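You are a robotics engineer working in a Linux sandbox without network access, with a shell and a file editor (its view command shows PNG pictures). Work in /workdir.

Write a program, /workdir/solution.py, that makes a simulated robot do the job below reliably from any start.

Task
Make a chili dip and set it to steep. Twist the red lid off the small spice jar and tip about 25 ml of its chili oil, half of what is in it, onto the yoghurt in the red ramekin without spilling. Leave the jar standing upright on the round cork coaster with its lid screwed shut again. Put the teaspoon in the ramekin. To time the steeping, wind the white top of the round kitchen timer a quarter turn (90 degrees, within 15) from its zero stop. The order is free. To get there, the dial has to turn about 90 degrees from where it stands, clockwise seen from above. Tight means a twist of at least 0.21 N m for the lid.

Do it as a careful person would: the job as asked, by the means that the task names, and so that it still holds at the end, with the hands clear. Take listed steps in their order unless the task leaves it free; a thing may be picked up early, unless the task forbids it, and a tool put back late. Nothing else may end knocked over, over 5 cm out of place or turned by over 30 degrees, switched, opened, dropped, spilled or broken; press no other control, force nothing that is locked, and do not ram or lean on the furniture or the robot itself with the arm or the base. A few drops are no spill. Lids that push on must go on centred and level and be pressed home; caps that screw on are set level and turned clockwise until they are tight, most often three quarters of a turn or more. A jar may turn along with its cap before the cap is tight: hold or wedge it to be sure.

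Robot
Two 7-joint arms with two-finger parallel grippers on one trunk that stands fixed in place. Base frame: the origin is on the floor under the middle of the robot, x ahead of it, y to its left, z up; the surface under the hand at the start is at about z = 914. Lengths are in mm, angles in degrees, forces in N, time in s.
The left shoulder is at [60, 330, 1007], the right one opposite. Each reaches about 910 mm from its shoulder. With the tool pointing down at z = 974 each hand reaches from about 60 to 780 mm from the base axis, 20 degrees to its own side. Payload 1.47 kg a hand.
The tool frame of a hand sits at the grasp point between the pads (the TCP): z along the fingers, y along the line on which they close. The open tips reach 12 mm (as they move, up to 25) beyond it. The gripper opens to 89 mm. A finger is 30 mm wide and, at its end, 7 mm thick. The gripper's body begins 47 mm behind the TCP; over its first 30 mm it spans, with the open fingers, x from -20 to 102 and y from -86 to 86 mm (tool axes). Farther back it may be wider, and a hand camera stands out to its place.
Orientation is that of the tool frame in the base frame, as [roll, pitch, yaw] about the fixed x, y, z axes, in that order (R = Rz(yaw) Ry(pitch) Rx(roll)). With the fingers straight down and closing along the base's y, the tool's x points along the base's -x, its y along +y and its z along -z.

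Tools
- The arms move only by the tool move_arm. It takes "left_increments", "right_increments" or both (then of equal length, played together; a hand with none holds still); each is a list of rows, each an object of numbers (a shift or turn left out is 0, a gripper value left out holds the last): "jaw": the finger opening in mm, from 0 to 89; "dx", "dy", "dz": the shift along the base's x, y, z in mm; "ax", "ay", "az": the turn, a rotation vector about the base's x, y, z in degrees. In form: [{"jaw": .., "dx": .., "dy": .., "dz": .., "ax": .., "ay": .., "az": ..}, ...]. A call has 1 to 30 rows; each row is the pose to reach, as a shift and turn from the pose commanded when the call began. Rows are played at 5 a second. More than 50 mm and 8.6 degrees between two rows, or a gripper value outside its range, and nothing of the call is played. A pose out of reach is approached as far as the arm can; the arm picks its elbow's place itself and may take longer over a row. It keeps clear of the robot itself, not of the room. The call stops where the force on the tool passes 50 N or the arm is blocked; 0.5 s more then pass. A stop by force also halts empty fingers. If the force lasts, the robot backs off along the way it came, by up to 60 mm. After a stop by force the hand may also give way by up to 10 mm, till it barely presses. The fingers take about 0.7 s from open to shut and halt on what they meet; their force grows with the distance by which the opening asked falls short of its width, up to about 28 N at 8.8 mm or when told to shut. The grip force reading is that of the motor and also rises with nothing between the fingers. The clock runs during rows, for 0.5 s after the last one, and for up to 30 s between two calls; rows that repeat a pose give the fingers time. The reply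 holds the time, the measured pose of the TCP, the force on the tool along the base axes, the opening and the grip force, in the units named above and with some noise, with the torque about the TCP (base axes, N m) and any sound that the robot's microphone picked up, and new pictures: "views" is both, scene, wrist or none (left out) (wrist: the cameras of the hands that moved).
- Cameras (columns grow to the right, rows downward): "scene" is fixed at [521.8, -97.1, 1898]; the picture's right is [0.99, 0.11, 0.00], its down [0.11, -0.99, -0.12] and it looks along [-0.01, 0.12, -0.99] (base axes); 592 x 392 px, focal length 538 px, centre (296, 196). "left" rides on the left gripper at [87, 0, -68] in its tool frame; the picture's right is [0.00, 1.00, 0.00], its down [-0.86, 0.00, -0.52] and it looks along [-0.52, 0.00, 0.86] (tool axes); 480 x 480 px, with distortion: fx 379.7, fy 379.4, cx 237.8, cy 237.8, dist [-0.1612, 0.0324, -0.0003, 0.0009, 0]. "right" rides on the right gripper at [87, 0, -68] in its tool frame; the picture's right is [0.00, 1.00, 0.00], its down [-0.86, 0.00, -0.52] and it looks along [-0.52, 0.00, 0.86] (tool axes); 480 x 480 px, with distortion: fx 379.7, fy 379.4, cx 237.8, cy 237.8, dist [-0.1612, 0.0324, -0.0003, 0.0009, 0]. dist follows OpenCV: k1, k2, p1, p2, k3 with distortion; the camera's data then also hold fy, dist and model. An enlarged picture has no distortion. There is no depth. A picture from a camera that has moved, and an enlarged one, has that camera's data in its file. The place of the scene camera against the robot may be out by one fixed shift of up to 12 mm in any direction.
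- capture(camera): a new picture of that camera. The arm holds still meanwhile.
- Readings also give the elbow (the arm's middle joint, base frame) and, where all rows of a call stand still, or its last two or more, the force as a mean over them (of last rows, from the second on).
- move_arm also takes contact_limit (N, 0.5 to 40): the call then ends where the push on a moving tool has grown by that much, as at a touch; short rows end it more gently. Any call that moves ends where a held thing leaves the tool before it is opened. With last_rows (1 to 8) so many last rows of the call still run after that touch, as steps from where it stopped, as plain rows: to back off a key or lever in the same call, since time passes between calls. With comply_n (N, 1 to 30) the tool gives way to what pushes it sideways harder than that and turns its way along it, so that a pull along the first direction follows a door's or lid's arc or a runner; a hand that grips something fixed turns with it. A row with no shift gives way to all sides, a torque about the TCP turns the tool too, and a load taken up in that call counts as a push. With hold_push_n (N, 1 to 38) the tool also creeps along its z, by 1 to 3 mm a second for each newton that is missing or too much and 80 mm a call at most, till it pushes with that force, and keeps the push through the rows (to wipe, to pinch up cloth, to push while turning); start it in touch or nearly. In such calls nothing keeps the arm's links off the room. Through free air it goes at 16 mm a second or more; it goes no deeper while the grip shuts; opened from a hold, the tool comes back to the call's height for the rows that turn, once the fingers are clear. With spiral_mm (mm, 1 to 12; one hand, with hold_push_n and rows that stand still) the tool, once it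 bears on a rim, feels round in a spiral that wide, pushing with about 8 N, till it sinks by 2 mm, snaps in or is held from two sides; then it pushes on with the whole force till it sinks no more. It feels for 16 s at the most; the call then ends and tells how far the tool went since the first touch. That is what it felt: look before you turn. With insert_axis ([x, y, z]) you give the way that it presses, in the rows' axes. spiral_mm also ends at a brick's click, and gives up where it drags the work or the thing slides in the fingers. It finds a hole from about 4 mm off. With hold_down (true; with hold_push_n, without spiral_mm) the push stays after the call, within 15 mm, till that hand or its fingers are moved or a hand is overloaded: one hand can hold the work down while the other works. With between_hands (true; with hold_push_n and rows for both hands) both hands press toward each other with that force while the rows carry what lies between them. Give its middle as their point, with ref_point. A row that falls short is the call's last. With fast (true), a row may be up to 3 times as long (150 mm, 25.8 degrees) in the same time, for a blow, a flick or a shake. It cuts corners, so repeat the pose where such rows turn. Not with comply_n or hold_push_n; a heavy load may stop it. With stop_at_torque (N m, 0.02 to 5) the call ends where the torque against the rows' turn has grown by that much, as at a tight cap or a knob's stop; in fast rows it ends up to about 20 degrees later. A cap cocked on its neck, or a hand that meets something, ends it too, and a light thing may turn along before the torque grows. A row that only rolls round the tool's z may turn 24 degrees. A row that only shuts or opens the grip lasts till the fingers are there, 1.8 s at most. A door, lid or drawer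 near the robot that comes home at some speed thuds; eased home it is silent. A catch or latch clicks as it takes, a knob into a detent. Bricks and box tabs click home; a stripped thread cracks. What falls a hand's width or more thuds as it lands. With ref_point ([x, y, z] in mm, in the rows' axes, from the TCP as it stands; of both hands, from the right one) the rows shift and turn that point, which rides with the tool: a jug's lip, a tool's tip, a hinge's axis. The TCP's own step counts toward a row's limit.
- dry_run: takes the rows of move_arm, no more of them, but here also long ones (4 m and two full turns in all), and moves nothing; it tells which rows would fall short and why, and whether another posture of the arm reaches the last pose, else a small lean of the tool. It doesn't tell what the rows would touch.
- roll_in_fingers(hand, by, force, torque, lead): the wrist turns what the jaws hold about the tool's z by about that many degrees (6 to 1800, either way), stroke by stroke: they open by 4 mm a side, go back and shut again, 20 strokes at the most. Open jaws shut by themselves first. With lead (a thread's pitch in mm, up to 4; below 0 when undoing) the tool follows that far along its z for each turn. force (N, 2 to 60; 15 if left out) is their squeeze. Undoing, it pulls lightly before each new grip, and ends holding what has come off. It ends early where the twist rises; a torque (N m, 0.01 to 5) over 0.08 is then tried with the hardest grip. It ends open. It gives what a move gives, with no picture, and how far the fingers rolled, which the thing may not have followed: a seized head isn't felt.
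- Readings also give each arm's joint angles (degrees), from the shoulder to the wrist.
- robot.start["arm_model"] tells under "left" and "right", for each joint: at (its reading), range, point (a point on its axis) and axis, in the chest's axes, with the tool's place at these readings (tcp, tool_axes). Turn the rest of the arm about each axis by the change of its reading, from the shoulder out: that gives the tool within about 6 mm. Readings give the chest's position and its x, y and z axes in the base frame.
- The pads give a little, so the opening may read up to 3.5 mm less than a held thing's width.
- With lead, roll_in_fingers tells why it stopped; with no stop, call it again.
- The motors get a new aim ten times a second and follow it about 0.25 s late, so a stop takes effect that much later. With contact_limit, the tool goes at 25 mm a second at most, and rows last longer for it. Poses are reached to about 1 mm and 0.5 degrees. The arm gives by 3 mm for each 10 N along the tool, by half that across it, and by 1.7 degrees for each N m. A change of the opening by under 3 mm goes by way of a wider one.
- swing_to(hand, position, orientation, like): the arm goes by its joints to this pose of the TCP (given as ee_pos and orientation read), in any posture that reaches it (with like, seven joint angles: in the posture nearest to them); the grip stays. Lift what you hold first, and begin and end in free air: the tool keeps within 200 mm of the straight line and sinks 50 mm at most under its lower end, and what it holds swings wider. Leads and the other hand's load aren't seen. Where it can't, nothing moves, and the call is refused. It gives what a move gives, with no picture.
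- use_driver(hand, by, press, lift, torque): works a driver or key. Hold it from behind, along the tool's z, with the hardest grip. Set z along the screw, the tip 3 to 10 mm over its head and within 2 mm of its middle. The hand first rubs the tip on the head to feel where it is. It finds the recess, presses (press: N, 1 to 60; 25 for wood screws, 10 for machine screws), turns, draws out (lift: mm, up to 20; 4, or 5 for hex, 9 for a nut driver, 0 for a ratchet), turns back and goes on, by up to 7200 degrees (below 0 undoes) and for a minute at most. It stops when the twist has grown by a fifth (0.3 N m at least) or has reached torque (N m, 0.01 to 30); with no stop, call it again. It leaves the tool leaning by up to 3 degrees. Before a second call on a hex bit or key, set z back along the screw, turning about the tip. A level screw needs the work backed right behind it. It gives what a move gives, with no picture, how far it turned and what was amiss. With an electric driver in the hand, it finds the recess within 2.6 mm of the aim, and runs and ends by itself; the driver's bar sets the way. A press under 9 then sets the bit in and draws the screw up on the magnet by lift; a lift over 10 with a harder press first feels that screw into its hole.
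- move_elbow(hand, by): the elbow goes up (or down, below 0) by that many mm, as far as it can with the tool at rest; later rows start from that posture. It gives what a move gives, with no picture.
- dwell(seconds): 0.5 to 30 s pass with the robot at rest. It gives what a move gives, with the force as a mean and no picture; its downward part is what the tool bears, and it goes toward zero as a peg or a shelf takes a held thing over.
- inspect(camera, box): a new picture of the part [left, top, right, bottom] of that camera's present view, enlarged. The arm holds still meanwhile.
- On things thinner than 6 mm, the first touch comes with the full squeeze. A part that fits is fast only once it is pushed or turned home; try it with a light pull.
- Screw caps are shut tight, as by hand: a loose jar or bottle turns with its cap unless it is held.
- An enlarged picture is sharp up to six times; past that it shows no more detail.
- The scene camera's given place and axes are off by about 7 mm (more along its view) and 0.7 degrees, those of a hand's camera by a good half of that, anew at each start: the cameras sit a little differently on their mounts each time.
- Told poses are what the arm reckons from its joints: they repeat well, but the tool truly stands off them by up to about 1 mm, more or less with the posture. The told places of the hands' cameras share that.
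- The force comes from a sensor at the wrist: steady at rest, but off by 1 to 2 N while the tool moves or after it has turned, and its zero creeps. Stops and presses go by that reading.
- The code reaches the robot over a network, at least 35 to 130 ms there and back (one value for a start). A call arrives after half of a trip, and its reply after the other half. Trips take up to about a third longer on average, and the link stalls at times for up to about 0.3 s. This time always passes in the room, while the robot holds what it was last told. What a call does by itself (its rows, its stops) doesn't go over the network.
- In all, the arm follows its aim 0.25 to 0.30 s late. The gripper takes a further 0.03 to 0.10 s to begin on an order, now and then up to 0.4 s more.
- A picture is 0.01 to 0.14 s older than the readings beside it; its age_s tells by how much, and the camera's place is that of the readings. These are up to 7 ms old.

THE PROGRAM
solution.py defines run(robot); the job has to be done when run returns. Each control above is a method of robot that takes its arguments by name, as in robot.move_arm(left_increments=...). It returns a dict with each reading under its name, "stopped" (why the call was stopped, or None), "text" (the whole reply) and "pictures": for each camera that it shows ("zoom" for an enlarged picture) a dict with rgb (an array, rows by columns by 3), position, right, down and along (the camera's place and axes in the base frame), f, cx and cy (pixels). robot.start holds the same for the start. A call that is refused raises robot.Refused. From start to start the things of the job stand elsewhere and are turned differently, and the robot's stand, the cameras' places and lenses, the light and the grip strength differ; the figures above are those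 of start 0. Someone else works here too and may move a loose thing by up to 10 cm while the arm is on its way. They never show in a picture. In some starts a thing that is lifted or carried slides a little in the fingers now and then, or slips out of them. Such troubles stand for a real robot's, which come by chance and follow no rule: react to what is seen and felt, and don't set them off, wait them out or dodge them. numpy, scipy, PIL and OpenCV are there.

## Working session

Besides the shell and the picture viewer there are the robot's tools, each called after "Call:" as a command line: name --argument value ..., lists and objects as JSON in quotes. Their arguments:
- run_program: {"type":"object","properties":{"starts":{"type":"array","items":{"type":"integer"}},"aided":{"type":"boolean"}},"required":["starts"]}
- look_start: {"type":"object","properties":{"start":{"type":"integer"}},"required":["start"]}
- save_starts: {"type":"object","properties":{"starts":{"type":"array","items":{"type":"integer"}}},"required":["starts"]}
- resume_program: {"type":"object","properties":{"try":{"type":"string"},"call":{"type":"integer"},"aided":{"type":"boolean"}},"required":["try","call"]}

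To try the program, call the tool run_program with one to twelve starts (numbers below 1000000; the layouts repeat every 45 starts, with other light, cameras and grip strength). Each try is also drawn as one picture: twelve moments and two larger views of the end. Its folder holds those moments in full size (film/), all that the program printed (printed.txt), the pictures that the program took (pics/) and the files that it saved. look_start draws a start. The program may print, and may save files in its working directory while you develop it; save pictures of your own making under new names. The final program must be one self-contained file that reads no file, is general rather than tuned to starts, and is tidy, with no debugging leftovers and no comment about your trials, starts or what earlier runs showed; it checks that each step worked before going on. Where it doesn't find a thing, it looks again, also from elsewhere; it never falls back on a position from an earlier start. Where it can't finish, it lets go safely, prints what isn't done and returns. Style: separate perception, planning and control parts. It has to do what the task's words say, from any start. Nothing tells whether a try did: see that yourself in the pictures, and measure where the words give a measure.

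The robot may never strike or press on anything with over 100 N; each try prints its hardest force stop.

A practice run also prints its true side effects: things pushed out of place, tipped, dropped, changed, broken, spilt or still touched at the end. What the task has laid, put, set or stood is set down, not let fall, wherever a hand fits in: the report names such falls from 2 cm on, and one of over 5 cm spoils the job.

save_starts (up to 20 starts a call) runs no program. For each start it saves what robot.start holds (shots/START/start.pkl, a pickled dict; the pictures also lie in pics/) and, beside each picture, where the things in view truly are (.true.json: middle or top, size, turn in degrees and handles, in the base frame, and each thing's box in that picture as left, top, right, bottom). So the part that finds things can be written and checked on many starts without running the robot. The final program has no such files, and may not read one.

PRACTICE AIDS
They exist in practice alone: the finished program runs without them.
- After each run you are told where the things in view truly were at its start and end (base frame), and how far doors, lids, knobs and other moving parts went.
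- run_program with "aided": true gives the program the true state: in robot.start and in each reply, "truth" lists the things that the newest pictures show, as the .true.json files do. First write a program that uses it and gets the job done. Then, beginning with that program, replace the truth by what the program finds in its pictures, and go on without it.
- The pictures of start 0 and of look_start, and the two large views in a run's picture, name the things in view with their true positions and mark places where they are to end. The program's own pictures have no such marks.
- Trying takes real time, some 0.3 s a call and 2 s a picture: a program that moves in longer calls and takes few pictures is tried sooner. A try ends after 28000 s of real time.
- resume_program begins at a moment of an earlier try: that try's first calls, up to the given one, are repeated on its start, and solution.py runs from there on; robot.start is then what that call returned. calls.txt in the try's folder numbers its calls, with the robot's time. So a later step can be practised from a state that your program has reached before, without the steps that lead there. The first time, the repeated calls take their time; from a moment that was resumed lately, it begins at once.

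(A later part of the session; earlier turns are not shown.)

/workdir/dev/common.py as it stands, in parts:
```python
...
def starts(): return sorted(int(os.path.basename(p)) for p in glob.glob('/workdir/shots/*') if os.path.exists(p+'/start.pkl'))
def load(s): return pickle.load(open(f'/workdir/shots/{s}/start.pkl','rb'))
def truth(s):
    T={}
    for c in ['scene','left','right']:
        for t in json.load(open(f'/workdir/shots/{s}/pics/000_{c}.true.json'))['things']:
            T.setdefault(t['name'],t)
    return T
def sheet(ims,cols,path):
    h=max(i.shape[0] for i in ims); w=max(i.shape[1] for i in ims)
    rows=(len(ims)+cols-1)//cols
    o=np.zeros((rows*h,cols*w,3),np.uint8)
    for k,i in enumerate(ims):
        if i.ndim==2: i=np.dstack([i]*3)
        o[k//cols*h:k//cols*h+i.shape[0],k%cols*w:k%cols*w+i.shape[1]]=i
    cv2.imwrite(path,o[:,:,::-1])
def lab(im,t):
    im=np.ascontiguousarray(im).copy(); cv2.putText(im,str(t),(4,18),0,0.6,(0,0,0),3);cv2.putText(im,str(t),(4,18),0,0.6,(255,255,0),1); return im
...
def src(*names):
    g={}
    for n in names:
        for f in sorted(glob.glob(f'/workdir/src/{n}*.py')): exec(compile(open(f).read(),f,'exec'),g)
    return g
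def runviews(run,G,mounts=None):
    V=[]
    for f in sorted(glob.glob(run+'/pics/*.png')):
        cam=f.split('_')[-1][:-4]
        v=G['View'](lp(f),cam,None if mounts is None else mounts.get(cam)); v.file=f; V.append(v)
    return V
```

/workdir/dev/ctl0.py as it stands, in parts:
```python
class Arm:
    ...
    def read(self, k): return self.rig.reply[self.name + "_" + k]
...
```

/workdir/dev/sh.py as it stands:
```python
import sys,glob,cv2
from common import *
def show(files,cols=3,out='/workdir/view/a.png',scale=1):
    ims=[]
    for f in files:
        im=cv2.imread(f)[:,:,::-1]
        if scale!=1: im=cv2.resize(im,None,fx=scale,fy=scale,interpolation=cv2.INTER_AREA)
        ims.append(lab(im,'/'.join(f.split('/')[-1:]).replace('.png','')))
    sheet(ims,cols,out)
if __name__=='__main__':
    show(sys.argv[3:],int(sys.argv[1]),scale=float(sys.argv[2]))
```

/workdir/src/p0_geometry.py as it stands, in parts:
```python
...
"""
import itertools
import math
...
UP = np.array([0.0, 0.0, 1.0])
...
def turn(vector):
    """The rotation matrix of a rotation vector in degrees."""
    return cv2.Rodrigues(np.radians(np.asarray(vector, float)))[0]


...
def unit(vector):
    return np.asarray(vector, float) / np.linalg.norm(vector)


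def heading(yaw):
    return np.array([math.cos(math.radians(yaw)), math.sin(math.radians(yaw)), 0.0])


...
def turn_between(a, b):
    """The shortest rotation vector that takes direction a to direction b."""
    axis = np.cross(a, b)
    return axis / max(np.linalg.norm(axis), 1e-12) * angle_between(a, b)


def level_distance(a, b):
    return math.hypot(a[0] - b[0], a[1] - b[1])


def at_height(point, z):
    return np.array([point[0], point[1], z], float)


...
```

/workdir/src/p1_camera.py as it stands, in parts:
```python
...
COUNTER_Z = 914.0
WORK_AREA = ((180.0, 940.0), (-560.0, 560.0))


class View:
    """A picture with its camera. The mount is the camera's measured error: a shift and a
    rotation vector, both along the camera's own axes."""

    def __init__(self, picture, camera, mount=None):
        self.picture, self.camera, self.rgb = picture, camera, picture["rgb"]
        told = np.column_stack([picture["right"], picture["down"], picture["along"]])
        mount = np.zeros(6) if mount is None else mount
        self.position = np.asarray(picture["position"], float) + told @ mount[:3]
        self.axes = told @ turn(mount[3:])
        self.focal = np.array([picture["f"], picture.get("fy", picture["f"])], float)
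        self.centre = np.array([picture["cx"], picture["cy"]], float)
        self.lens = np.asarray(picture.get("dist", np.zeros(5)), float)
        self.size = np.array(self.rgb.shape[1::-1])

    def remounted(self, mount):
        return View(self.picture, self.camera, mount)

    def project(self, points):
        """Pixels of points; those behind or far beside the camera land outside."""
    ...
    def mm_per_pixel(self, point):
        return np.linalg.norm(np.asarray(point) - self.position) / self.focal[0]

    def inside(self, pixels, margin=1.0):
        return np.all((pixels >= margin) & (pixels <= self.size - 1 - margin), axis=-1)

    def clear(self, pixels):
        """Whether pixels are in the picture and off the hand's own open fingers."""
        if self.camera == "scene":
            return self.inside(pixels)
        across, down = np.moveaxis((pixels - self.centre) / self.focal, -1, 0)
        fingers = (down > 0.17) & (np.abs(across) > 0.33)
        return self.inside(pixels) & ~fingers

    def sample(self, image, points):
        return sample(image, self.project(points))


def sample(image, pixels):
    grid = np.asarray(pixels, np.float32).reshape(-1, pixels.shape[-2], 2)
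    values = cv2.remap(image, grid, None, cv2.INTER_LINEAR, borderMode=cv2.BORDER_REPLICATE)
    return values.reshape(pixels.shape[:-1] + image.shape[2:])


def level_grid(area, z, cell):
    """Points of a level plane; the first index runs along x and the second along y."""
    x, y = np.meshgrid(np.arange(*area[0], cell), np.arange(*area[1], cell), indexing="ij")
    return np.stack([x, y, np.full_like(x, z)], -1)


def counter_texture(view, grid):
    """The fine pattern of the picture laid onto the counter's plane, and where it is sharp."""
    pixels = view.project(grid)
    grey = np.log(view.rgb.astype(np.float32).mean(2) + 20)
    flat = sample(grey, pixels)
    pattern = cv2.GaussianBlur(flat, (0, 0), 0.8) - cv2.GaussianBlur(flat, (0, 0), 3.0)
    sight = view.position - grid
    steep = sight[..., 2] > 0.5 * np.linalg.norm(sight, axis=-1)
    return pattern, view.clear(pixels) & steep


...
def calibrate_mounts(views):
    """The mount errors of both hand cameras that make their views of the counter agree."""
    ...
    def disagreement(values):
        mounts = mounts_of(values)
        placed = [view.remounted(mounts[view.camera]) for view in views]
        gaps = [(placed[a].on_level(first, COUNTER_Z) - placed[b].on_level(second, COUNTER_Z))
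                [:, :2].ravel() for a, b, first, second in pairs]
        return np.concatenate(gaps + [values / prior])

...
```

View /workdir/view/a.png

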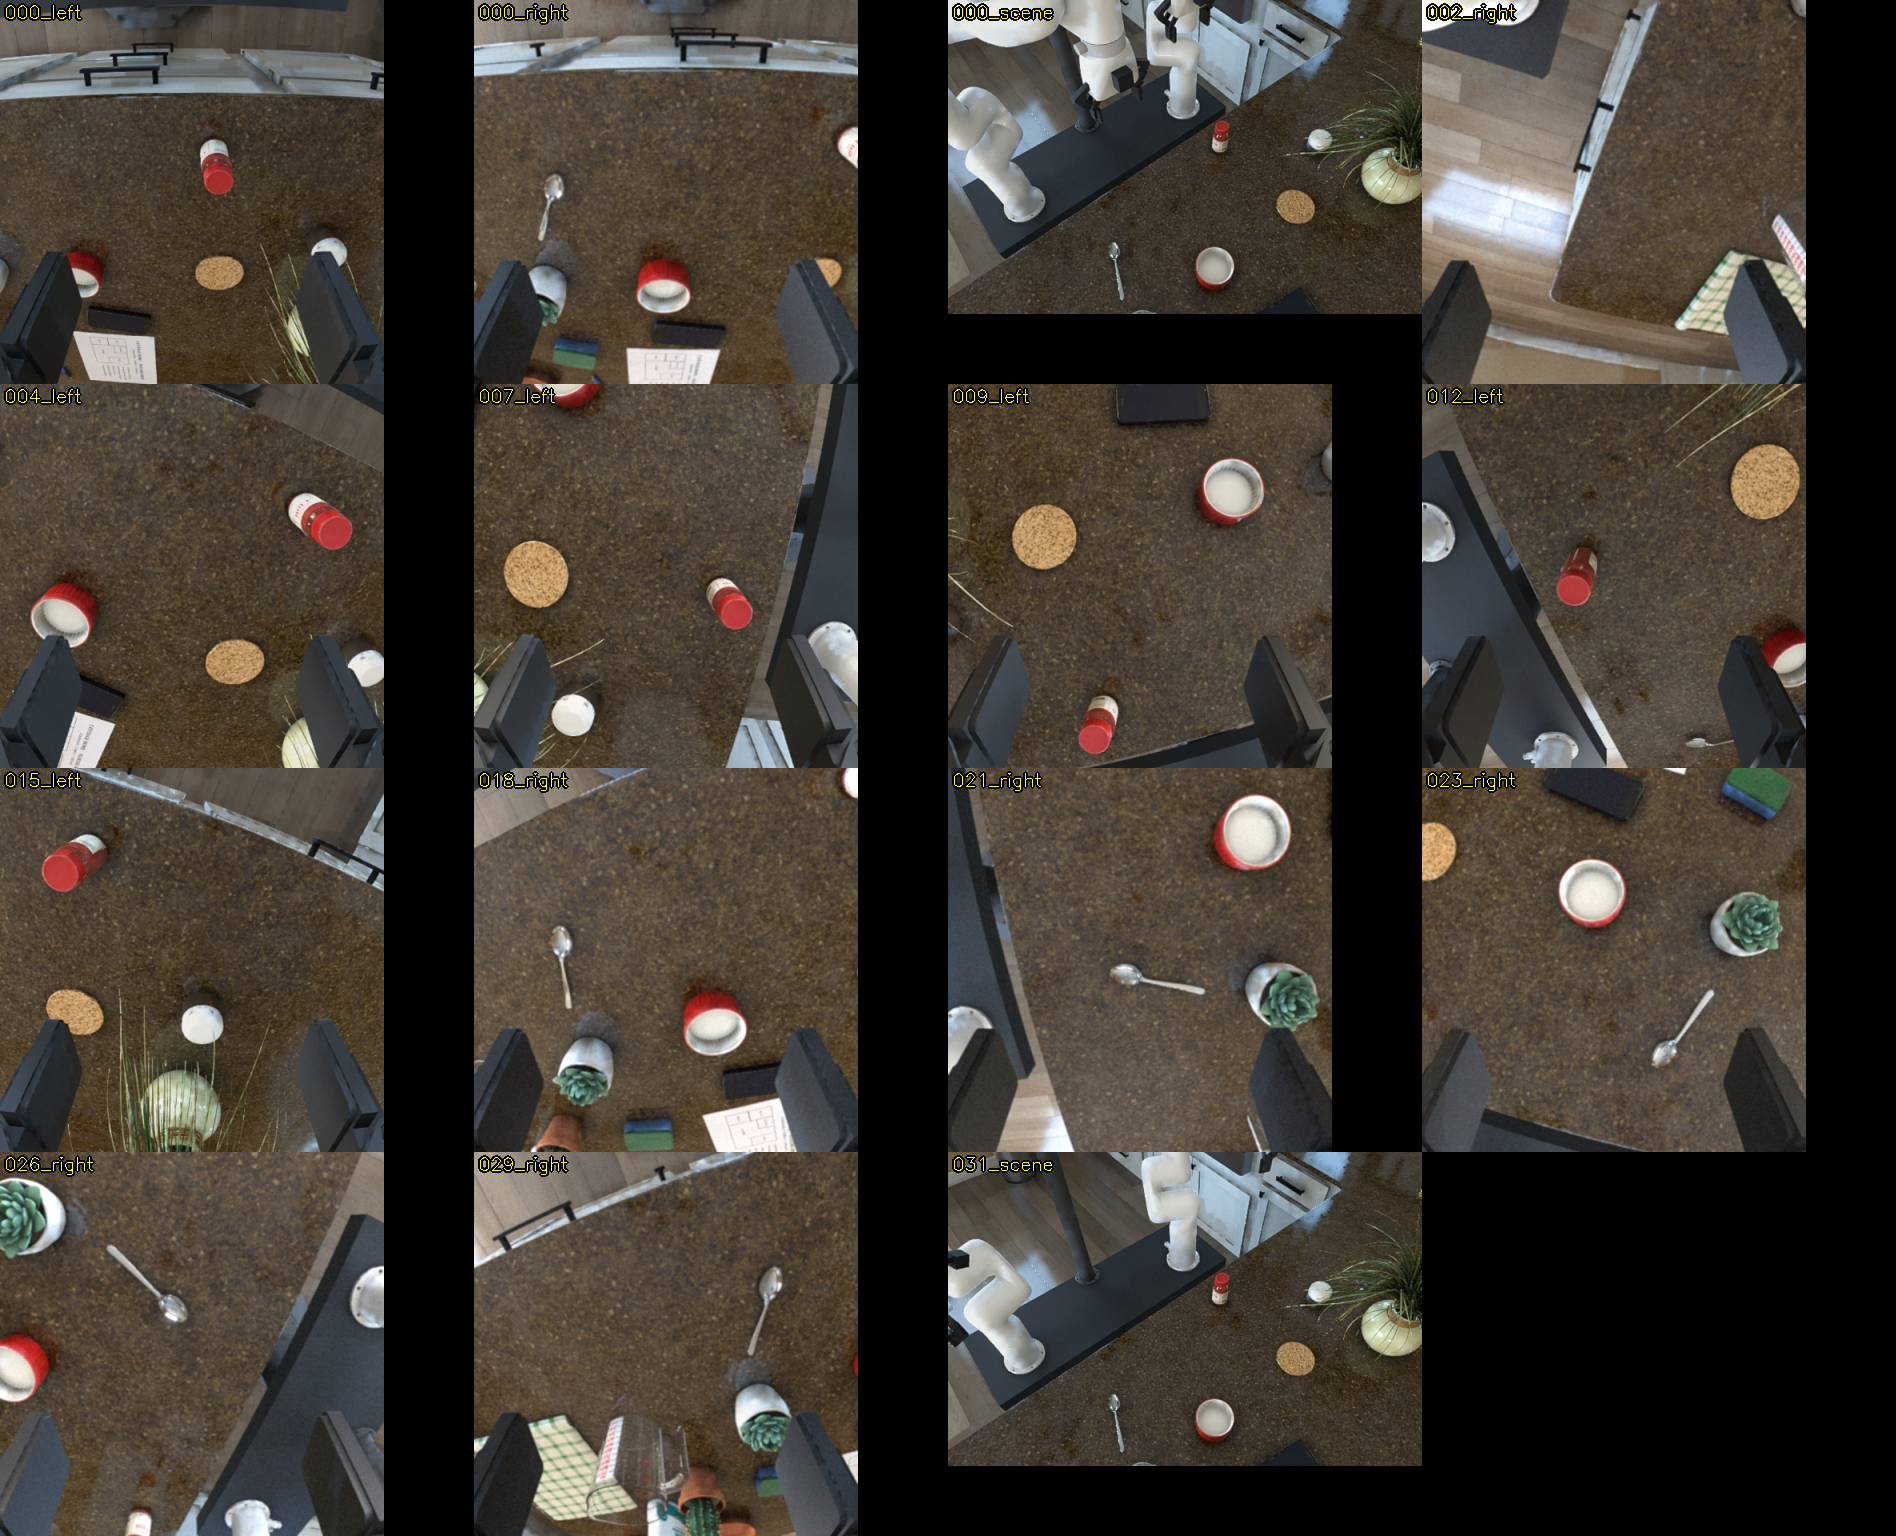

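```bash
cd /workdir/dev; cat > t3.py <<'E'
from common import *
import math
S=starts()
L={}
for s in S:
    L.setdefault(s%45,{}).update({k:v for k,v in truth(s).items() if k not in L.get(s%45,{})})
def m(c,z,side):
    rho=math.hypot(c[0]-60,c[1]-330*side); return 637-math.hypot(z+247-1007,rho-76)
def rad(c,side): return math.degrees(math.atan2(c[1]-330*side,c[0]-60))
for l in sorted(L):
    T=L[l]; o=f'{l:2d} '
    for n,z,sides in (('spice jar',1023,(1,)),('coaster',1029,(1,)),('ramekin',1000,(-1,)),('kitchen timer',975,(1,)),('teaspoon',940,(1,-1))):
        if n not in T: o+=' '*20; continue
        c=np.array(T[n]['centre'])
        if n=='teaspoon':
            y=math.radians(T[n]['yaw']); g=c-40*np.array([math.cos(y),math.sin(y),0])
            o+=f"| {c[0]:4.0f},{c[1]:4.0f} y{T[n]['yaw']:4.0f} "+' '.join(f"m{m(g,z,s):4.0f} w{(s*(T[n]['yaw']-rad(g,s)))%360:3.0f}" for s in sides)
        else: o+=f"| {c[0]:4.0f},{c[1]:4.0f} m{m(c,z,sides[0]):4.0f} "
    print(o)
E
python3 t3.py
```

```text
 0 |  535, 111 m 118 |  408,  33 m 170 |  426,-172 m 235 |  486, 193 m 208 |  716,-131 y  71 m-122 w109 m  23 w303
 1 |  366,-103 m 112 |  660, 153 m  25 |  332,   4 m 209 |  532,   0 m  93 |  419,-269 y  -1 m   9 w 61 m 330 w 12
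 3 |  368, 165 m 258 |  691, 110 m -13 |  325,  58 m 176 |  518, 309 m 198 |  366,-201 y  88 m  38 w150 m 336 w288
 4 |  483,  96 m 152 |  463,-130 m  38 |  473,-285 m 221 |  385, 358 m 307 |  730,-244 y -83 m-161 w316 m  10 w 94
 5 |  376, 249 m 274 |  650, 199 m  44 |  628,   3 m   7 |  526, -43 m  73 |  406,-160 y  40 m  79 w 99 m 312 w345
 6 |  571, 193 m 113 |  456, -24 m 108 |  437,-209 m 237 |  401, 255 m 289 |  607, -74 y-167 m -19 w227 m  42 w191
 7 |  411, 230 m 246 |  677, 219 m  24 |  421,  97 m  98 |  620,  32 m  39 |  655,-112 y 171 m -87 w206 m  17 w207
 8 |  429,-155 m  42 |  667, 107 m   6 |  567,-185 m 126 |  467,  44 m 164 |  676, -97 y 106 m -91 w143 m  29 w271
 9 |  379, 206 m 263 |  653, 228 m  46 |  641, -57 m  22 |  565, 425 m 149 |  491,-233 y 156 m -55 w207 m 200 w214
10 |  433,  19 m 150 |  485, 235 m 188 |  457,-161 m 208 |  347,  92 m 270 |  625,-142 y  -9 m -15 w 33 m 120 w 29
11 |  465,-163 m  16 |  651,   8 m -18 |  405,  -1 m 170 |  504, 358 m 210 |  595,-195 y 178 m -89 w220 m  92 w195
12 |  288,  64 m 257 |  621, 190 m  67 |  396,-308 m 283 |  347, 159 m 301 |  586,  76 y  15 m 126 w 43 m  57 w 24
13 |  307, -37 m 186 |  566,  -4 m  42 |  431,  72 m 108 |  304,  93 m 296 |  716,-286 y  80 m-228 w125 m  36 w280
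14 |  466,-163 m  16 |  574,  89 m  77 |  295,-166 m 318 |  435, 168 m 241 |  593,-251 y 165 m-131 w211 m 106 w202
15 |  273,  52 m 257 |  515, 230 m 163 |  575,  90 m   1 |  417,  19 m 185 |  654,-128 y  11 m -36 w 51 m  94 w  8
16 |  424, -32 m 127 |  702, 157 m -10 |  395,-375 m 282 |  275,  64 m 295 |  602,   6 y -36 m  91 w355 m  60 w 71
17 |  548, -52 m  33 |  657, 107 m  15 |  284,-132 m 309 |  283, -17 m 238 |  566,-185 y  66 m -49 w114 m 175 w306
18 |  428,-130 m  60 |  591, 115 m  72 |  349,  24 m 187 |  512, 376 m 202 |  510, -22 y 154 m  73 w191 m 115 w237
19 |  399, 112 m 217 |  559,  -6 m  47 |  430,-209 m 242 |  438, 238 m 257 |  624, 118 y 170 m  43 w190 m -58 w226
20 |  320, 165 m 286 |  786, 119 m -94 |  381, -36 m 205 |  442, 297 m 262 |  697,-152 y  86 m-130 w125 m  36 w286
21 |  329,  91 m 250 |  594, 132 m  75 |  337,-193 m 302 |  436, 115 m 220 |  623,-184 y -27 m -35 w 16 m 128 w 44
22 |  377, 112 m 231 |  594,  54 m  47 |  596, -79 m  68 |  511, 245 m 198 |  456,-221 y 145 m -28 w198 m 233 w226
23 |  495,  -9 m  94 |  628, 169 m  57 |  418,-209 m 251 |  325,  11 m 236 |  594,-100 y 120 m -35 w160 m  95 w259
24 |  657, 135 m  26 |  644, -28 m -29 |  423,-168 m 236 |  317,  80 m 282 |  434, -21 y 136 m 127 w179 m 184 w259
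25 |  495,-187 m -18 |  569,  24 m  53 |  334,-160 m 293 |  623, 173 m  85 |  596,-127 y  81 m -38 w124 m 126 w296
26 |  275, 222 m 327 |  588, 260 m 107 |  448, -20 m 153 |  294,  15 m 254 |  659, -45 y  62 m -23 w 97 m  53 w321
27 |  419, 159 m 222 |  436,-152 m  38 |  293,-104 m 291 |  557, 200 m 149 |  627,-162 y 112 m -96 w154 m  86 w261
28 |  500, -71 m  55 |  652,  73 m   7 |  464,-208 m 216 |  478, 208 m 218 |  595,-185 y  56 m -61 w103 m 154 w316
29 |  499, 102 m 143 |  618,   4 m   6 |  373,-301 m 299 |  386,  77 m 238 |  619,-175 y  65 m -76 w110 m 125 w307
30 |  583, 167 m  97 |  601,   9 m  22 |  290, -59 m 269 |  459, 264 m 244 |  488,-214 y -25 m  29 w 28 m 254 w 44
31 |  414,-116 m  78 |  622, 135 m  53 |  314,-113 m 285 |  319,  63 m 271 |  646,-232 y 126 m-159 w170 m  71 w240
32 |  525, 152 m 140 |  638, 200 m  55 |  364,-183 m 282 |  507, 286 m 206 |  757,-292 y -90 m-214 w310 m -14 w 96
33 |  379, 146 m 244 |  587, 203 m  99 |  551,-145 m 128 |  365, 334 m 323 |  473,-296 y 105 m -97 w163 m 246 w254
34 |  265,  62 m 266 |  604, 194 m  83 |  419, -62 m 194 |  421, 324 m 280 |  556, -31 y   3 m  99 w 42 m 135 w 30
35 |  281,  -2 m 221 |  489, -34 m  81 |  322,-156 m 299                     |  557,-197 y 126 m -74 w173 m 148 w245
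36 |  461, 135 m 183 |  611, 245 m  85 |  414,-224 m 258                     |  650,-103 y-137 m -51 w256 m  17 w159
37 |  364,-105 m 112 |  614, 129 m  57 |  337,  37 m 184 |  522, 302 m 194 |  737,-264 y  72 m-223 w116 m  21 w290
38 |  352, -53 m 154 |  732, 156 m -37 |  401,-218 m 266 |  289,  57 m 284 |  457,  12 y-123 m 171 w271 m 118 w165
39 |  508,  97 m 134 |  654,  36 m  -8 |  445,-122 m 203 |  692, 208 m  30 |  752,-305 y  95 m-274 w139 m  -8 w264
40 |  403, 183 m 240 |  657,  68 m   1 |  495,-152 m 176 |  359, 283 m 325 |  620,-203 y  99 m-114 w144 m 108 w270
41 |  534,  35 m  88 |  555,-176 m -50 |  529,-321 m 176 |  385,  70 m 235 |  661,-232 y -86 m-103 w315 m  70 w 99
42 |  317, 174 m 291 |  559,  55 m  75 |  373,  34 m 167 |  432, 292 m 270 |  497,-112 y  66 m  48 w115 m 215 w317
43 |  272, 175 m 315 |  693, 150 m  -4 |  412, -25 m 179 |  420, 318 m 281 |  455,-191 y  54 m  20 w110 m 278 w322
44 |  374,  68 m 213 |  447, -97 m  69 |  492,-343 m 207 |  402, 331 m 295 |  493,-219 y 157 m -46 w207 m 195 w214
```

```bash
cd /workdir/dev; ls ../runs/012_start0/pics/*.png ../runs/007_start0/pics/*.png | xargs -n1 basename | tr '\n' ' '; python3 sh.py 4 0.75 $(ls ../runs/012_start0/pics/*.png | tail -n +4 | head -8) $(ls ../runs/007_start0/pics/*.png | tail -n +4| head -8)
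```

```text
000_left.png 000_right.png 000_scene.png 010_right.png 011_scene.png 014_right.png 015_left.png 021_right.png 027_right.png 033_right.png 000_left.png 000_right.png 000_scene.png 002_left.png 003_zoom.png 008_left.png 016_left.png 020_left.png 022_left.png 023_zoom.png 028_left.png 032_right.png 033_zoom.png 035_right.png 040_right.png 042_right.png 
```

View /workdir/view/a.png

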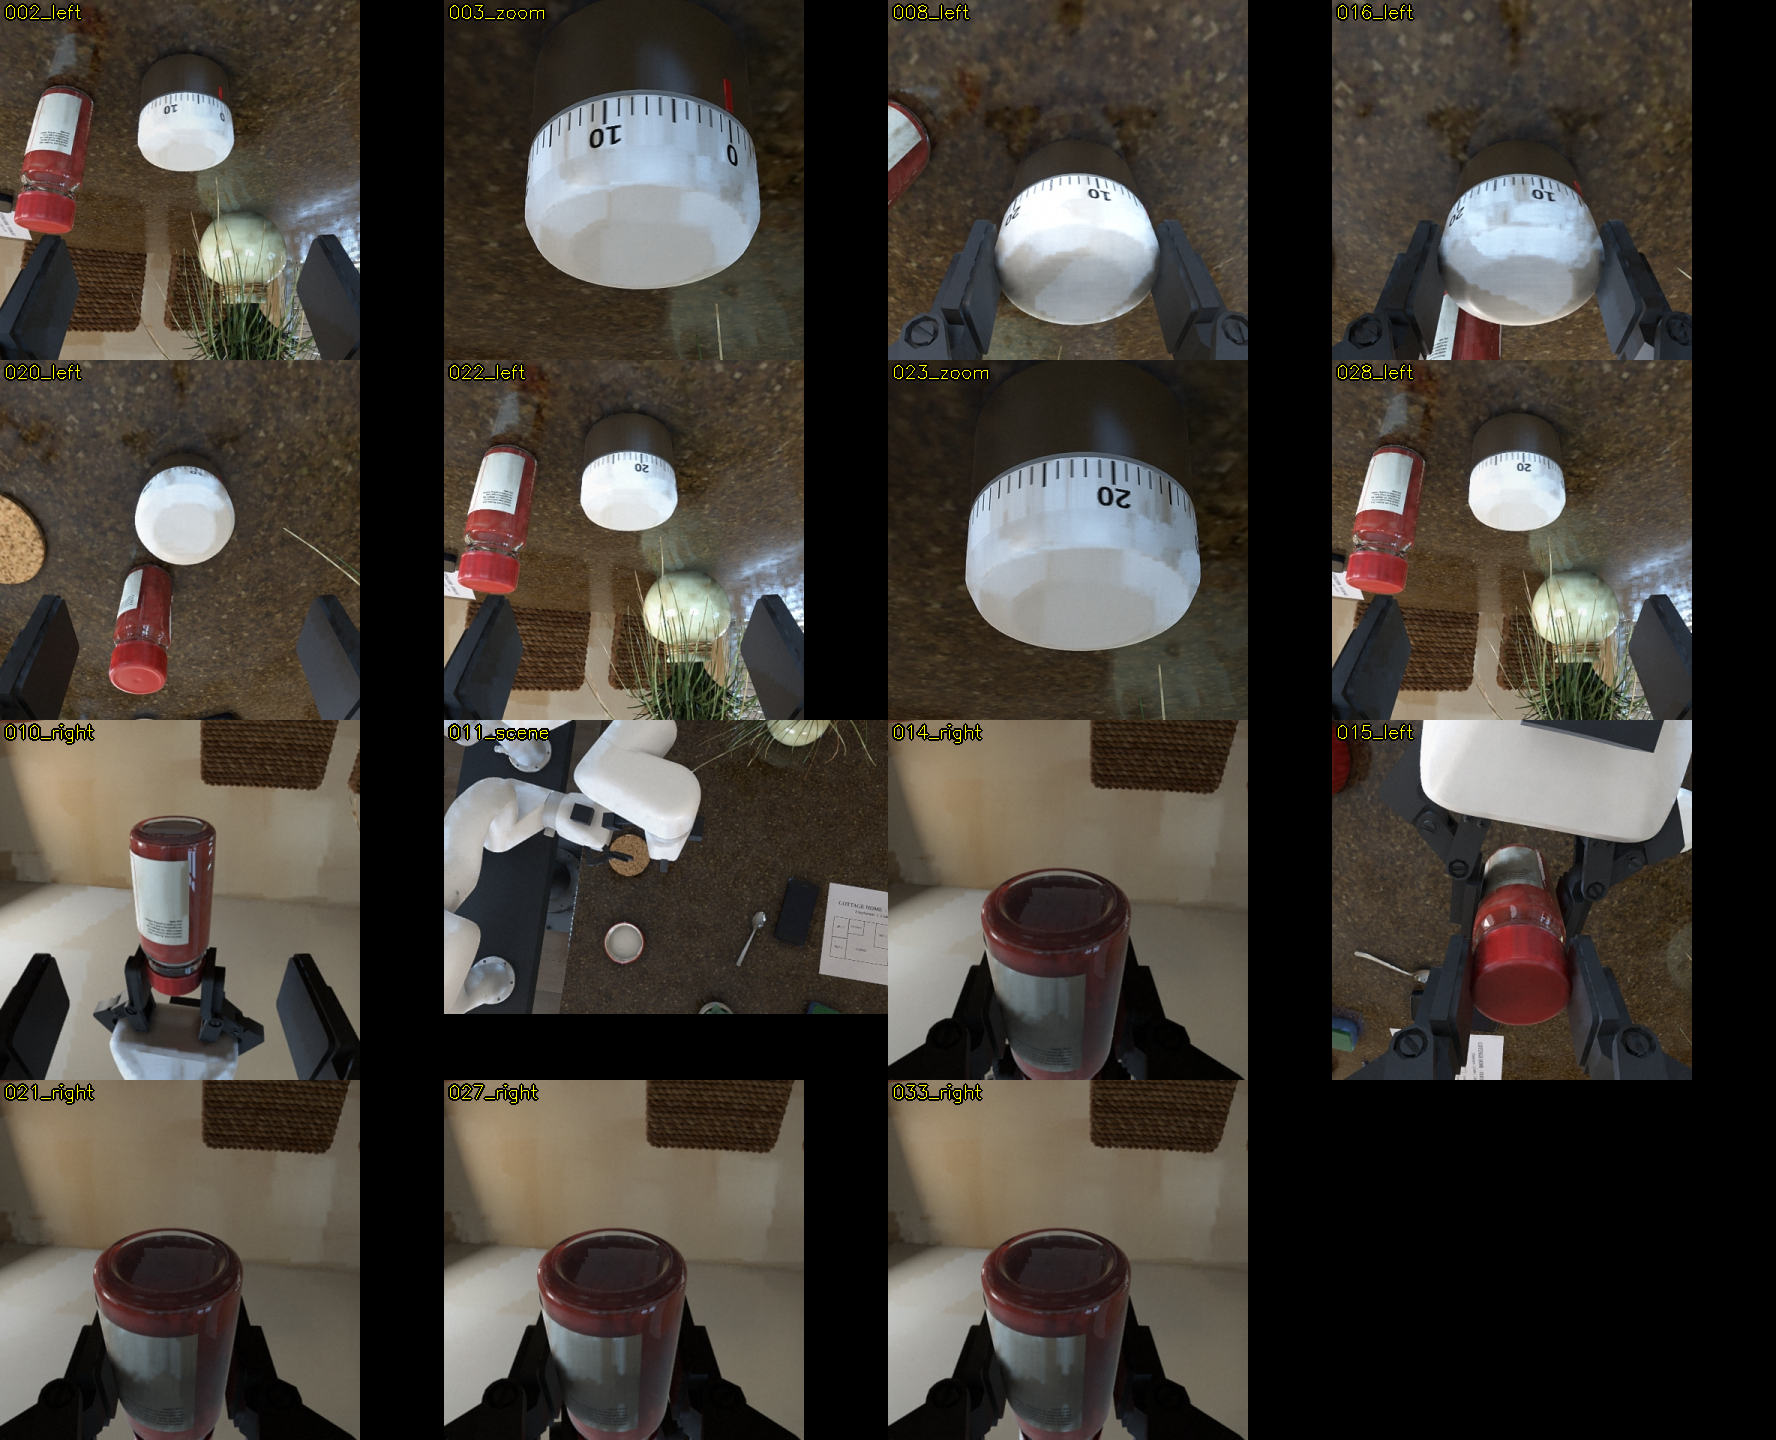

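```bash
cd /workdir; python3 - <<'E'
import re
s=open('src/p1_camera.py').read()
s=s.replace('''class View:
    """A picture with its camera. The mount is the camera's measured error: a shift and a
    rotation vector, both along the camera's own axes."""

    def __init__(self, picture, camera, mount=None):
        self.picture, self.camera, self.rgb = picture, camera, picture["rgb"]
''','''def ramp(values, low, high):
    return np.clip((values - low) / (high - low), 0.0, 1.0)


class View:
    """A picture from a hand's camera. The mount is the camera's measured error: a shift and
    a rotation vector along its own axes. The tint is the counter's colour in that camera."""

    def __init__(self, picture, camera, mount=None, tint=None):
        self.picture, self.camera, self.rgb, self.tint = picture, camera, picture["rgb"], tint
''')
s=s.replace('''    def remounted(self, mount):
        return View(self.picture, self.camera, mount)
''','''    @functools.cached_property
    def colours(self):
        """How much each pixel looks like each material, from 0 to 1."""
        def shades(blur):
            smooth = cv2.GaussianBlur(self.rgb.astype(np.float32), (0, 0), blur)
            red, green, blue = np.moveaxis(np.log((smooth + 8) / (self.tint + 8)), -1, 0)
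            return green, red - green, blue - green

        light, warm, cool = shades(0.6)
        maps = {"red": ramp(warm, 0.25, 0.6),
                "white": ramp(light, 0.4, 0.8) * ramp(warm, 0.3, 0.0) * ramp(cool, -0.1, 0.05),
                "steel": np.maximum(ramp(light, 0.25, 0.7), ramp(cool - warm, 0.15, 0.35))}
        maps["jar"] = np.maximum(maps["red"], maps["white"])
        light, warm, cool = shades(1.5)
        maps["cork"] = (ramp(light, 0.25, 0.6) * ramp(cool, 0.08, 0.0)
                        * ramp(warm, 0.35, 0.2) * ramp(warm, -0.15, -0.07))
        maps["counter"] = (ramp(np.abs(light), 0.6, 0.35) * ramp(np.abs(warm), 0.25, 0.12)
                           * ramp(np.abs(cool), 0.3, 0.18))
        return {name: image.astype(np.float32) for name, image in maps.items()}
''')
s=s.replace('''        if self.camera == "scene":
            return self.inside(pixels)
''','')
s=s.replace('''    def sample(self, image, points):
        return sample(image, self.project(points))


def sample(image, pixels):
    grid = np.asarray(pixels, np.float32).reshape(-1, pixels.shape[-2], 2)
    values = cv2.remap(image, grid, None, cv2.INTER_LINEAR, borderMode=cv2.BORDER_REPLICATE)
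    return values.reshape(pixels.shape[:-1] + image.shape[2:])
''','''    def read(self, colour, points):
        """A colour map's values at these points, and which of the points are in view."""
        pixels = self.project(points)
        return sample(self.colours[colour], pixels), self.clear(pixels)


def sample(image, pixels):
    grid = np.asarray(pixels, np.float32).reshape(-1, pixels.shape[-2], 2)
    values = cv2.remap(image, grid, None, cv2.INTER_LINEAR, borderMode=cv2.BORDER_REPLICATE)
    return values.reshape(pixels.shape[:-1] + image.shape[2:])
''')
s=s.replace('''def counter_texture(view, grid):''','''def counter_tint(views):
    """The usual colour of the counter in these views of one camera."""
    grid = level_grid(THING_AREA, COUNTER_Z, 8.0)
    projected = [(view, view.project(grid)) for view in views]
    return np.median(np.concatenate([sample(view.rgb, pixels)[view.clear(pixels)]
                                     for view, pixels in projected]), 0).astype(np.float32)


def counter_texture(view, grid):''')
s=s.replace('''WORK_AREA = ((180.0, 940.0), (-560.0, 560.0))
''','''WORK_AREA = ((180.0, 940.0), (-560.0, 560.0))
THING_AREA = ((230.0, 880.0), (-500.0, 530.0))
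''')
s=s.replace("placed = [view.remounted(mounts[view.camera]) for view in views]","placed = [View(view.picture, view.camera, mounts[view.camera]) for view in views]")
open('src/p1_camera.py','w').write(s)
s=open('src/p0_geometry.py').read()
s=s.replace("import itertools","import functools\nimport itertools")
open('src/p0_geometry.py','w').write(s)
E
cat > src/p2_things.py <<'E'


# ======================================================================================
# Perception: round things
# ======================================================================================

JAR_RADIUS, JAR_LIP, JAR_TOP = 21.5, 100.0, 103.0
LID_RADIUS, LID_MIDDLE, NECK_RADIUS = 19.5, 94.0, 16.5
RAMEKIN_RADIUS, RAMEKIN_INSIDE, RAMEKIN_TOP = 45.0, 37.5, 46.0
TIMER_RADIUS, DIAL_FOOT, TIMER_TOP = 31.0, 34.0, 62.0
COASTER_RADIUS, COASTER_TOP = 50.0, 6.0
NEAR_SIDE, FAR_SIDE, FLANKS, ALL_ROUND = ((-45, -15, 15, 45), (100, 140, 180, 220, 260),
                                          (90, 270), (0, 60, 120, 180, 240, 300))


@dataclass(frozen=True)
class Patch:
    """Spots on or beside a round thing that show a colour, or do not. Their bearings count
    from the side that faces the camera."""
    colour: str
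    shown: bool
    radii: tuple
    heights: tuple
    bearings: tuple

    def spots(self):
        return np.array([radius * heading(bearing) + height * UP for radius in self.radii
                         for height in self.heights for bearing in self.bearings])


@dataclass(frozen=True)
class RoundThing:
    """A thing's size, its looks, and the rings (height, radius) whose outline has one colour."""
    name: str
    radius: float
    top: float
    patches: tuple
    colour: str
    rings: tuple


JAR = RoundThing("jar", JAR_RADIUS, JAR_TOP, (
    Patch("red", True, (5, 14), (JAR_TOP,), ALL_ROUND),
    Patch("red", False, (26,), (JAR_TOP,), FAR_SIDE),
    Patch("jar", True, (19,), (15, 35, 55), (-30, 0, 30)),
    Patch("red", False, (29,), (20, 45, 70, 95), FLANKS)),
    "jar", ((3, JAR_RADIUS), (72, JAR_RADIUS), (JAR_TOP - 0.5, LID_RADIUS)))
RAMEKIN = RoundThing("ramekin", RAMEKIN_RADIUS, RAMEKIN_TOP, (
    Patch("white", True, (36, 39), (RAMEKIN_TOP,), FAR_SIDE),
    Patch("red", False, (12, 36), (RAMEKIN_TOP,), ALL_ROUND),
    Patch("red", True, (44,), (15, 24, 33), NEAR_SIDE),
    Patch("white", False, (50,), (RAMEKIN_TOP,), ALL_ROUND)),
    "white", ((RAMEKIN_TOP, 43.5),))
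TIMER = RoundThing("timer", TIMER_RADIUS, TIMER_TOP, (
    Patch("white", True, (8, 22), (TIMER_TOP - 2,), ALL_ROUND),
    Patch("white", False, (37,), (TIMER_TOP - 6,), FAR_SIDE),
    Patch("jar", False, (37,), (DIAL_FOOT - 6,), NEAR_SIDE + FLANKS),
    Patch("white", True, (27,), (TIMER_TOP - 12,), NEAR_SIDE + FLANKS)),
    "white", ((DIAL_FOOT, TIMER_RADIUS), (53, TIMER_RADIUS), (TIMER_TOP, 24)))
COASTER = RoundThing("coaster", COASTER_RADIUS, COASTER_TOP, (
    Patch("cork", True, (15, 30), (COASTER_TOP,), ALL_ROUND),
    Patch("cork", True, (43,), (COASTER_TOP,), NEAR_SIDE + FAR_SIDE),
    Patch("cork", False, (58,), (COASTER_TOP,), NEAR_SIDE + FAR_SIDE)),
    "cork", ((COASTER_TOP - 1, COASTER_RADIUS),))


def likeness(thing, view, feet):
    """How well the view shows the thing standing at each foot, and how much of it is in view."""
    toward = (view.position - feet) * [1, 1, 0]
    toward /= np.maximum(np.linalg.norm(toward, axis=1, keepdims=True), 1e-6)
    frames = np.stack([toward, np.cross(UP, toward), np.broadcast_to(UP, toward.shape)], 1)
    fit, share = np.ones(len(feet)), np.ones(len(feet))
    for patch in thing.patches:
        values, seen = view.read(patch.colour, feet[:, None] + patch.spots() @ frames)
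        agree = values if patch.shown else 1 - values
        fit *= ((agree * seen).sum(1) + 0.1) / (seen.sum(1) + 0.2)
        share = np.minimum(share, seen.mean(1))
    return fit, share


def joint_likeness(thing, views, feet):
    fits, shares = zip(*(likeness(thing, view, feet) for view in views))
    weights = np.square(shares)
    return (fits * weights).sum(0) / (weights.sum(0) + 0.25)


def outline(view, rings, foot, axis, spacing=2.5):
    """Points along the outline of these rings, and its outward directions in the picture."""
    across = unit(np.cross(axis, view.position - foot + 1e-6))
    angles = np.radians(np.arange(0, 360, 6))[:, None]
    circle = np.cos(angles) * across + np.sin(angles) * np.cross(axis, across)
    points = np.concatenate([foot + height * axis + radius * circle for height, radius in rings])
    local = (points - view.position) @ view.axes
    flat = (local[:, :2] / np.maximum(local[:, 2:], 1.0)).astype(np.float32)
    corners = points[cv2.convexHull(flat * 1000, returnPoints=False).ravel()]
    corners = np.vstack([corners, corners[:1]])
    travelled = np.r_[0, np.cumsum(np.linalg.norm(np.diff(corners, axis=0), axis=1))]
    stops = np.arange(0, travelled[-1] - spacing / 2, spacing)
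    points = np.stack([np.interp(stops, travelled, values) for values in corners.T], -1)
    pixels = view.project(points)
    tangents = np.roll(pixels, -1, 0) - np.roll(pixels, 1, 0)
    normals = tangents[:, ::-1] * [1, -1] / (np.linalg.norm(tangents, axis=1)[:, None] + 1e-9)
    return points, normals


def find_edges(view, colour, points, normals, reach):
    """Where the colour ends near each outline point: pixels, and whether it does end there."""
    pixels = view.project(points)
    span = max(2.5, reach / view.mm_per_pixel(points.mean(0)))
    lines = pixels[:, None] + normals[:, None] * np.linspace(-span, span, 16)[:, None]
    values = sample(view.colours[colour], lines)
    inner, outer = values[:, :3].mean(1), values[:, -3:].mean(1)
    seen = view.clear(lines).all(1)
    filled = np.clip((values - outer[:, None]) / np.maximum(inner - outer, 0.1)[:, None], 0, 1)
    edges = pixels + normals * span * (2 * filled.mean(1) - 1)[:, None]
    return edges, seen & (inner - outer > 0.45), seen


def fit_outline(views, colour, rings, placed, start, slack, reaches=(7.0, 4.0, 2.0)):
    """Adjust the values that place a round thing until its outline lies on the colour's edges.
    placed(values) gives its foot and axis; slack tells how far off each value may start.
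    Returns the values and the share of the outline in view that agrees."""
    start, values, agreed = np.asarray(start, float), np.asarray(start, float), 0.0
    for reach in reaches:
        foot, axis = placed(values)
        sightings, in_view = [], 0
        for view in views:
            points, normals = outline(view, rings, foot, axis)
            edges, found, seen = find_edges(view, colour, points, normals, reach)
            in_view += seen.sum()
            if found.sum() >= 5:
                sightings.append((view, points[found] - foot, normals[found], edges[found]))
        if not sightings:
            return values, 0.0

        def gaps(trial):
            new_foot, new_axis = placed(trial)
            swing = turn(turn_between(axis, new_axis))
            return np.concatenate(
                [((view.project(new_foot + arms @ swing.T) - edges) * normals).sum(1)
                 * view.mm_per_pixel(foot) for view, arms, normals, edges in sightings]
                + [(trial - start) / slack])

        result = least_squares(gaps, values, loss="cauchy", f_scale=reach / 3, x_scale=slack,
                               max_nfev=12)
        values = result.x
        agreed = (np.abs(result.fun[:-len(start)]) < 1.5).sum() / max(in_view, 30)
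    return values, agreed


def find_standing(thing, views, area=THING_AREA, floor=COUNTER_Z):
    """The foot of the thing where the views show it upright, or None."""
    grid = level_grid(area, floor, 4.0)
    first = thing.patches[0]
    promising = np.zeros(grid.shape[:2], bool)
    for view in views:
        values, seen = view.read(first.colour, grid + first.heights[0] * UP)
        size = 2 * round(first.radii[-1] / 4.0) + 1
        promising |= cv2.blur((values * seen).astype(np.float32), (size, size)) > 0.2
    feet = grid[promising][:30000]
    if len(feet) == 0:
        return None
    scores = joint_likeness(thing, views, feet)
    best, best_score = None, 0.2
    for _ in range(3):
        guess = feet[scores.argmax()]
        if scores.max() < 0.2:
            break
        scores[np.linalg.norm(feet - guess, axis=1) < thing.radius] = 0
        useful = [view for view in views if likeness(thing, view, guess[None])[1][0] > 0.3]
        place, agreed = fit_outline(useful, thing.colour, thing.rings,
                                    lambda xy: (at_height(xy, floor), UP), guess[:2], [5.0, 5.0])
        foot = at_height(place, floor)
        score = agreed * joint_likeness(thing, views, foot[None])[0]
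        if score > best_score:
            best, best_score = foot, score
    return best
E
cat > dev/t4.py <<'E'
from common import *
import time,sys
G=src('p0','p1','p2'); globals().update({k:v for k,v in G.items() if not k.startswith('__')})
np.set_printoptions(precision=1,suppress=True,linewidth=200)
names={'jar':'spice jar','ramekin':'ramekin','timer':'kitchen timer','coaster':'coaster'}
LT={}
for s in starts(): LT.setdefault(s%45,{}).update(truth(s))
for run,s in (('013_start9',9),('013_start39',39),('013_start43',43)):
    V=[v for v in runviews('../runs/'+run,G) if v.camera!='scene']
    t=time.time(); m,res=calibrate_mounts(V); tint={c:counter_tint([v for v in V if v.camera==c]) for c in m}
    V=[View(v.picture,v.camera,m[v.camera],tint[v.camera]) for v in V]
    pickle.dump((m,tint),open(f'../runs/{run}/optics.pkl','wb'))
    print(run,res,time.time()-t)
    for th in (JAR,RAMEKIN,TIMER,COASTER):
        t=time.time(); f=find_standing(th,V); c=np.array(LT[s][names[th.name]]['centre']) if names[th.name] in LT[s] else np.zeros(3)
        print(th.name,None if f is None else (f-c)[:2],round(time.time()-t,1),None if f is None else joint_likeness(th,V,f[None]).round(2).tolist())
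        o=[]
        for v in V:
            g=find_standing(th,[v]); sh=likeness(th,v,at_height(c,914)[None])
            if g is not None or sh[1][0]>.5: o.append(f"{'None' if g is None else (g-c)[:2]}/{sh[0][0]:.2f}")
        print('    ',' '.join(o))
E
cd dev; python3 t4.py
```

```text
013_start9 0.3246320109323193 4.094339609146118
jar [ 0.4 -0.3] 0.5 [0.69]
     [2.3 0. ]/0.73 [0.5 0.1]/0.78 [-0.2 -0.3]/0.81 [ 0.7 -0.3]/0.74 None/0.54 [ 1.4 -1.8]/0.77
ramekin [ 2.  -0.3] 0.9 [0.84]
     [ 2.8 -0.5]/0.93 [ 0.7 -1.3]/0.90 [ 2.8 -0.5]/0.93 [2.2 0.3]/0.85 [0.8 0.1]/0.91
timer [1.1 0.5] 0.8 [0.77]
     [0.7 0.5]/0.91 [1.6 0.4]/0.94
coaster [ 0.7 -0.5] 0.2 [0.93]
     [ 0.9 -0.7]/0.97 [ 1.1 -0.7]/0.97 [ 0.1 -1.1]/0.97 [ 0.9 -0. ]/0.97 [ 1.1 -0.3]/0.97 [ 0.  -0.5]/0.95 [-0.3 -2.1]/0.95
013_start39 0.4609374724912527 4.38206148147583
jar [-0.1 -0. ] 0.5 [0.71]
     [-1.4  0.7]/0.63 [-0.4  0.1]/0.90 [ 4.3 -0.2]/0.70 [-2.3 -0.5]/0.55 [0.7 0. ]/0.93 [0.1 0.6]/0.81
ramekin [ 0.7 -1.3] 1.0 [0.66]
     [ 2.4 -0.9]/0.93 [ 0.7 -2.1]/0.91 [-0.3 -2.9]/0.81 [ 1.4 -1.7]/0.64 None/0.01 [ 0.2 -1.3]/0.42 [0.3 0.3]/0.96
timer [-0.7  0.4] 0.6 [0.88]
     [-0.9  0.2]/0.93 [-0.5  0.6]/0.94 [-0.5  0.7]/0.93 [-1.8  0.3]/0.94 [ 0.7 -0.3]/0.91
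coaster [-0.2 -0.6] 0.1 [0.78]
     [-0.5 -0.3]/0.46 [ 0.4 -1.3]/0.97 [-0.4 -0.3]/0.61 [0.1 0. ]/0.92 [-0.9 -0.4]/0.74 [-0.2 -0.1]/0.81 [-0.2 -1.2]/0.96 [-0.4 -1. ]/0.95 [ 0.9 -0.7]/0.97
013_start43 0.3499975129506012 3.4180855751037598
jar None 0.4 None
     None/0.14 None/0.01 None/0.13
ramekin [ 0.2 -0.3] 0.5 [0.75]
     [ 0.5 -2.1]/0.93 [ 1.6 -0.1]/0.90 [-0.4 -0.9]/0.39 [-1.  -1.2]/0.80 [-1.1 -2.1]/0.89 [ 0.3 -0.8]/0.74 [-0.1  0.3]/0.71 [0.8 0.9]/0.88 [-0.1  1.8]/0.94
timer [-0.9  0. ] 0.6 [0.89]
     [-0.7 -0.1]/0.94 [-0.9  0.6]/0.92 [-1.2  0.3]/0.94 [-1.1 -0.2]/0.94 [-0.5 -0.1]/0.94
coaster [-0.4 -0.6] 0.1 [0.92]
     [-0.7 -0.7]/0.97 [ 0.1 -1.2]/0.93 [-0.9 -0.5]/0.97 [-0.5 -0. ]/0.97 [-0.5 -0.4]/0.97 [-0.6 -0.2]/0.95 [-1.1 -1.3]/0.94 [ 0.9 -1.1]/0.97
```

```bash
cd /workdir/dev; cat > t5.py <<'E'
from common import *
import time,sys
G=src('p0','p1','p2'); globals().update({k:v for k,v in G.items() if not k.startswith('__')})
np.set_printoptions(precision=0,suppress=True,linewidth=200)
names={'jar':'spice jar','ramekin':'ramekin','timer':'kitchen timer','coaster':'coaster'}
LT={}
for s in starts(): LT.setdefault(s%45,{}).update(truth(s))
sc={k:[] for k in names}
for s in starts():
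    P=load(s)['pictures']; V=[View(P[c],c) for c in ('left','right')]
    V=[View(v.picture,v.camera,None,counter_tint([v])) for v in V]
    for th in (JAR,RAMEKIN,TIMER,COASTER):
        if names[th.name] not in LT[s%45]: continue
        c=at_height(LT[s%45][names[th.name]]['centre'],914)
        for v in V:
            g=find_standing(th,[v]); sh=likeness(th,v,c[None])
            if g is not None: 
                k=joint_likeness(th,[v],g[None])[0]
                if level_distance(g,c)>15: print('FP',s,v.camera,th.name,g,c,round(k,2))
                else: sc[th.name].append(k)
            elif sh[1][0]>.9: print('miss',s,v.camera,th.name,c,round(sh[0][0],2))
for k in sc: print(k,len(sc[k]),100*np.percentile(sc[k],[0,5,25,50,100]))
E
time python3 t5.py
```

```text
FP 36 right coaster [598. 233. 914.] [611. 245. 914.] 0.28
FP 38 left coaster [716. 151. 914.] [732. 156. 914.] 0.78
miss 43 left jar [272. 175. 914.] 0.18
FP 43 right coaster [681. 140. 914.] [693. 150. 914.] 0.29
miss 88 left jar [272. 175. 914.] 0.07
miss 133 left jar [272. 175. 914.] 0.04
miss 178 left jar [272. 175. 914.] 0.12
jar 88 [32. 36. 54. 64. 76.]
ramekin 97 [31. 36. 61. 73. 77.]
timer 80 [32. 36. 75. 75. 75.]
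coaster 107 [28. 39. 74. 78. 78.]
real	0m22.527s
user	0m22.041s
sys	0m0.459s
```

```bash
cd /workdir/dev; cat > t6.py <<'E'
from common import *
G=src('p0','p1','p2'); globals().update({k:v for k,v in G.items() if not k.startswith('__')})
out=[]
for run,s in (('013_start9',9),('013_start43',43),('013_start39',39)):
    m,tint=pickle.load(open(f'../runs/{run}/optics.pkl','rb'))
    V=[View(v.picture,v.camera,m[v.camera],tint[v.camera]) for v in runviews('../runs/'+run,G) if v.camera!='scene']
    T=truth(s)['teaspoon']; c=at_height(T['centre'],919); u=heading(T['yaw']); w=np.cross(UP,u)
    a,b=np.meshgrid(np.arange(-80,80,.4),np.arange(-22,22,.4)); P=c+a[...,None]*u+b[...,None]*w
    for v in V:
        px=v.project(P)
        if v.clear(px).mean()<.95: continue
        im=sample(v.rgb,px); st=(sample(v.colours['steel'],px)*255).astype(np.uint8)
        for k in range(25,400,25): im[:5,k]=(255,255,0)
        d=v.position-c
        out.append(lab(np.hstack([im,np.dstack([st]*3)]),f"{s} {d@u:.0f},{d@w:.0f},{d[2]:.0f}"))
sheet(out,2,'../view/a.png')
E
python3 t6.py; python3 sh.py 4 0.9 $(ls ../runs/012_start0/pics/*.png | tail -n 5) $(ls ../runs/013_start43/pics/{004,007,012}*.png); cp ../view/a.png ../view/b.png; python3 t6.py
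```

```text
ls: cannot access '../runs/013_start43/pics/004*.png': No such file or directory
```

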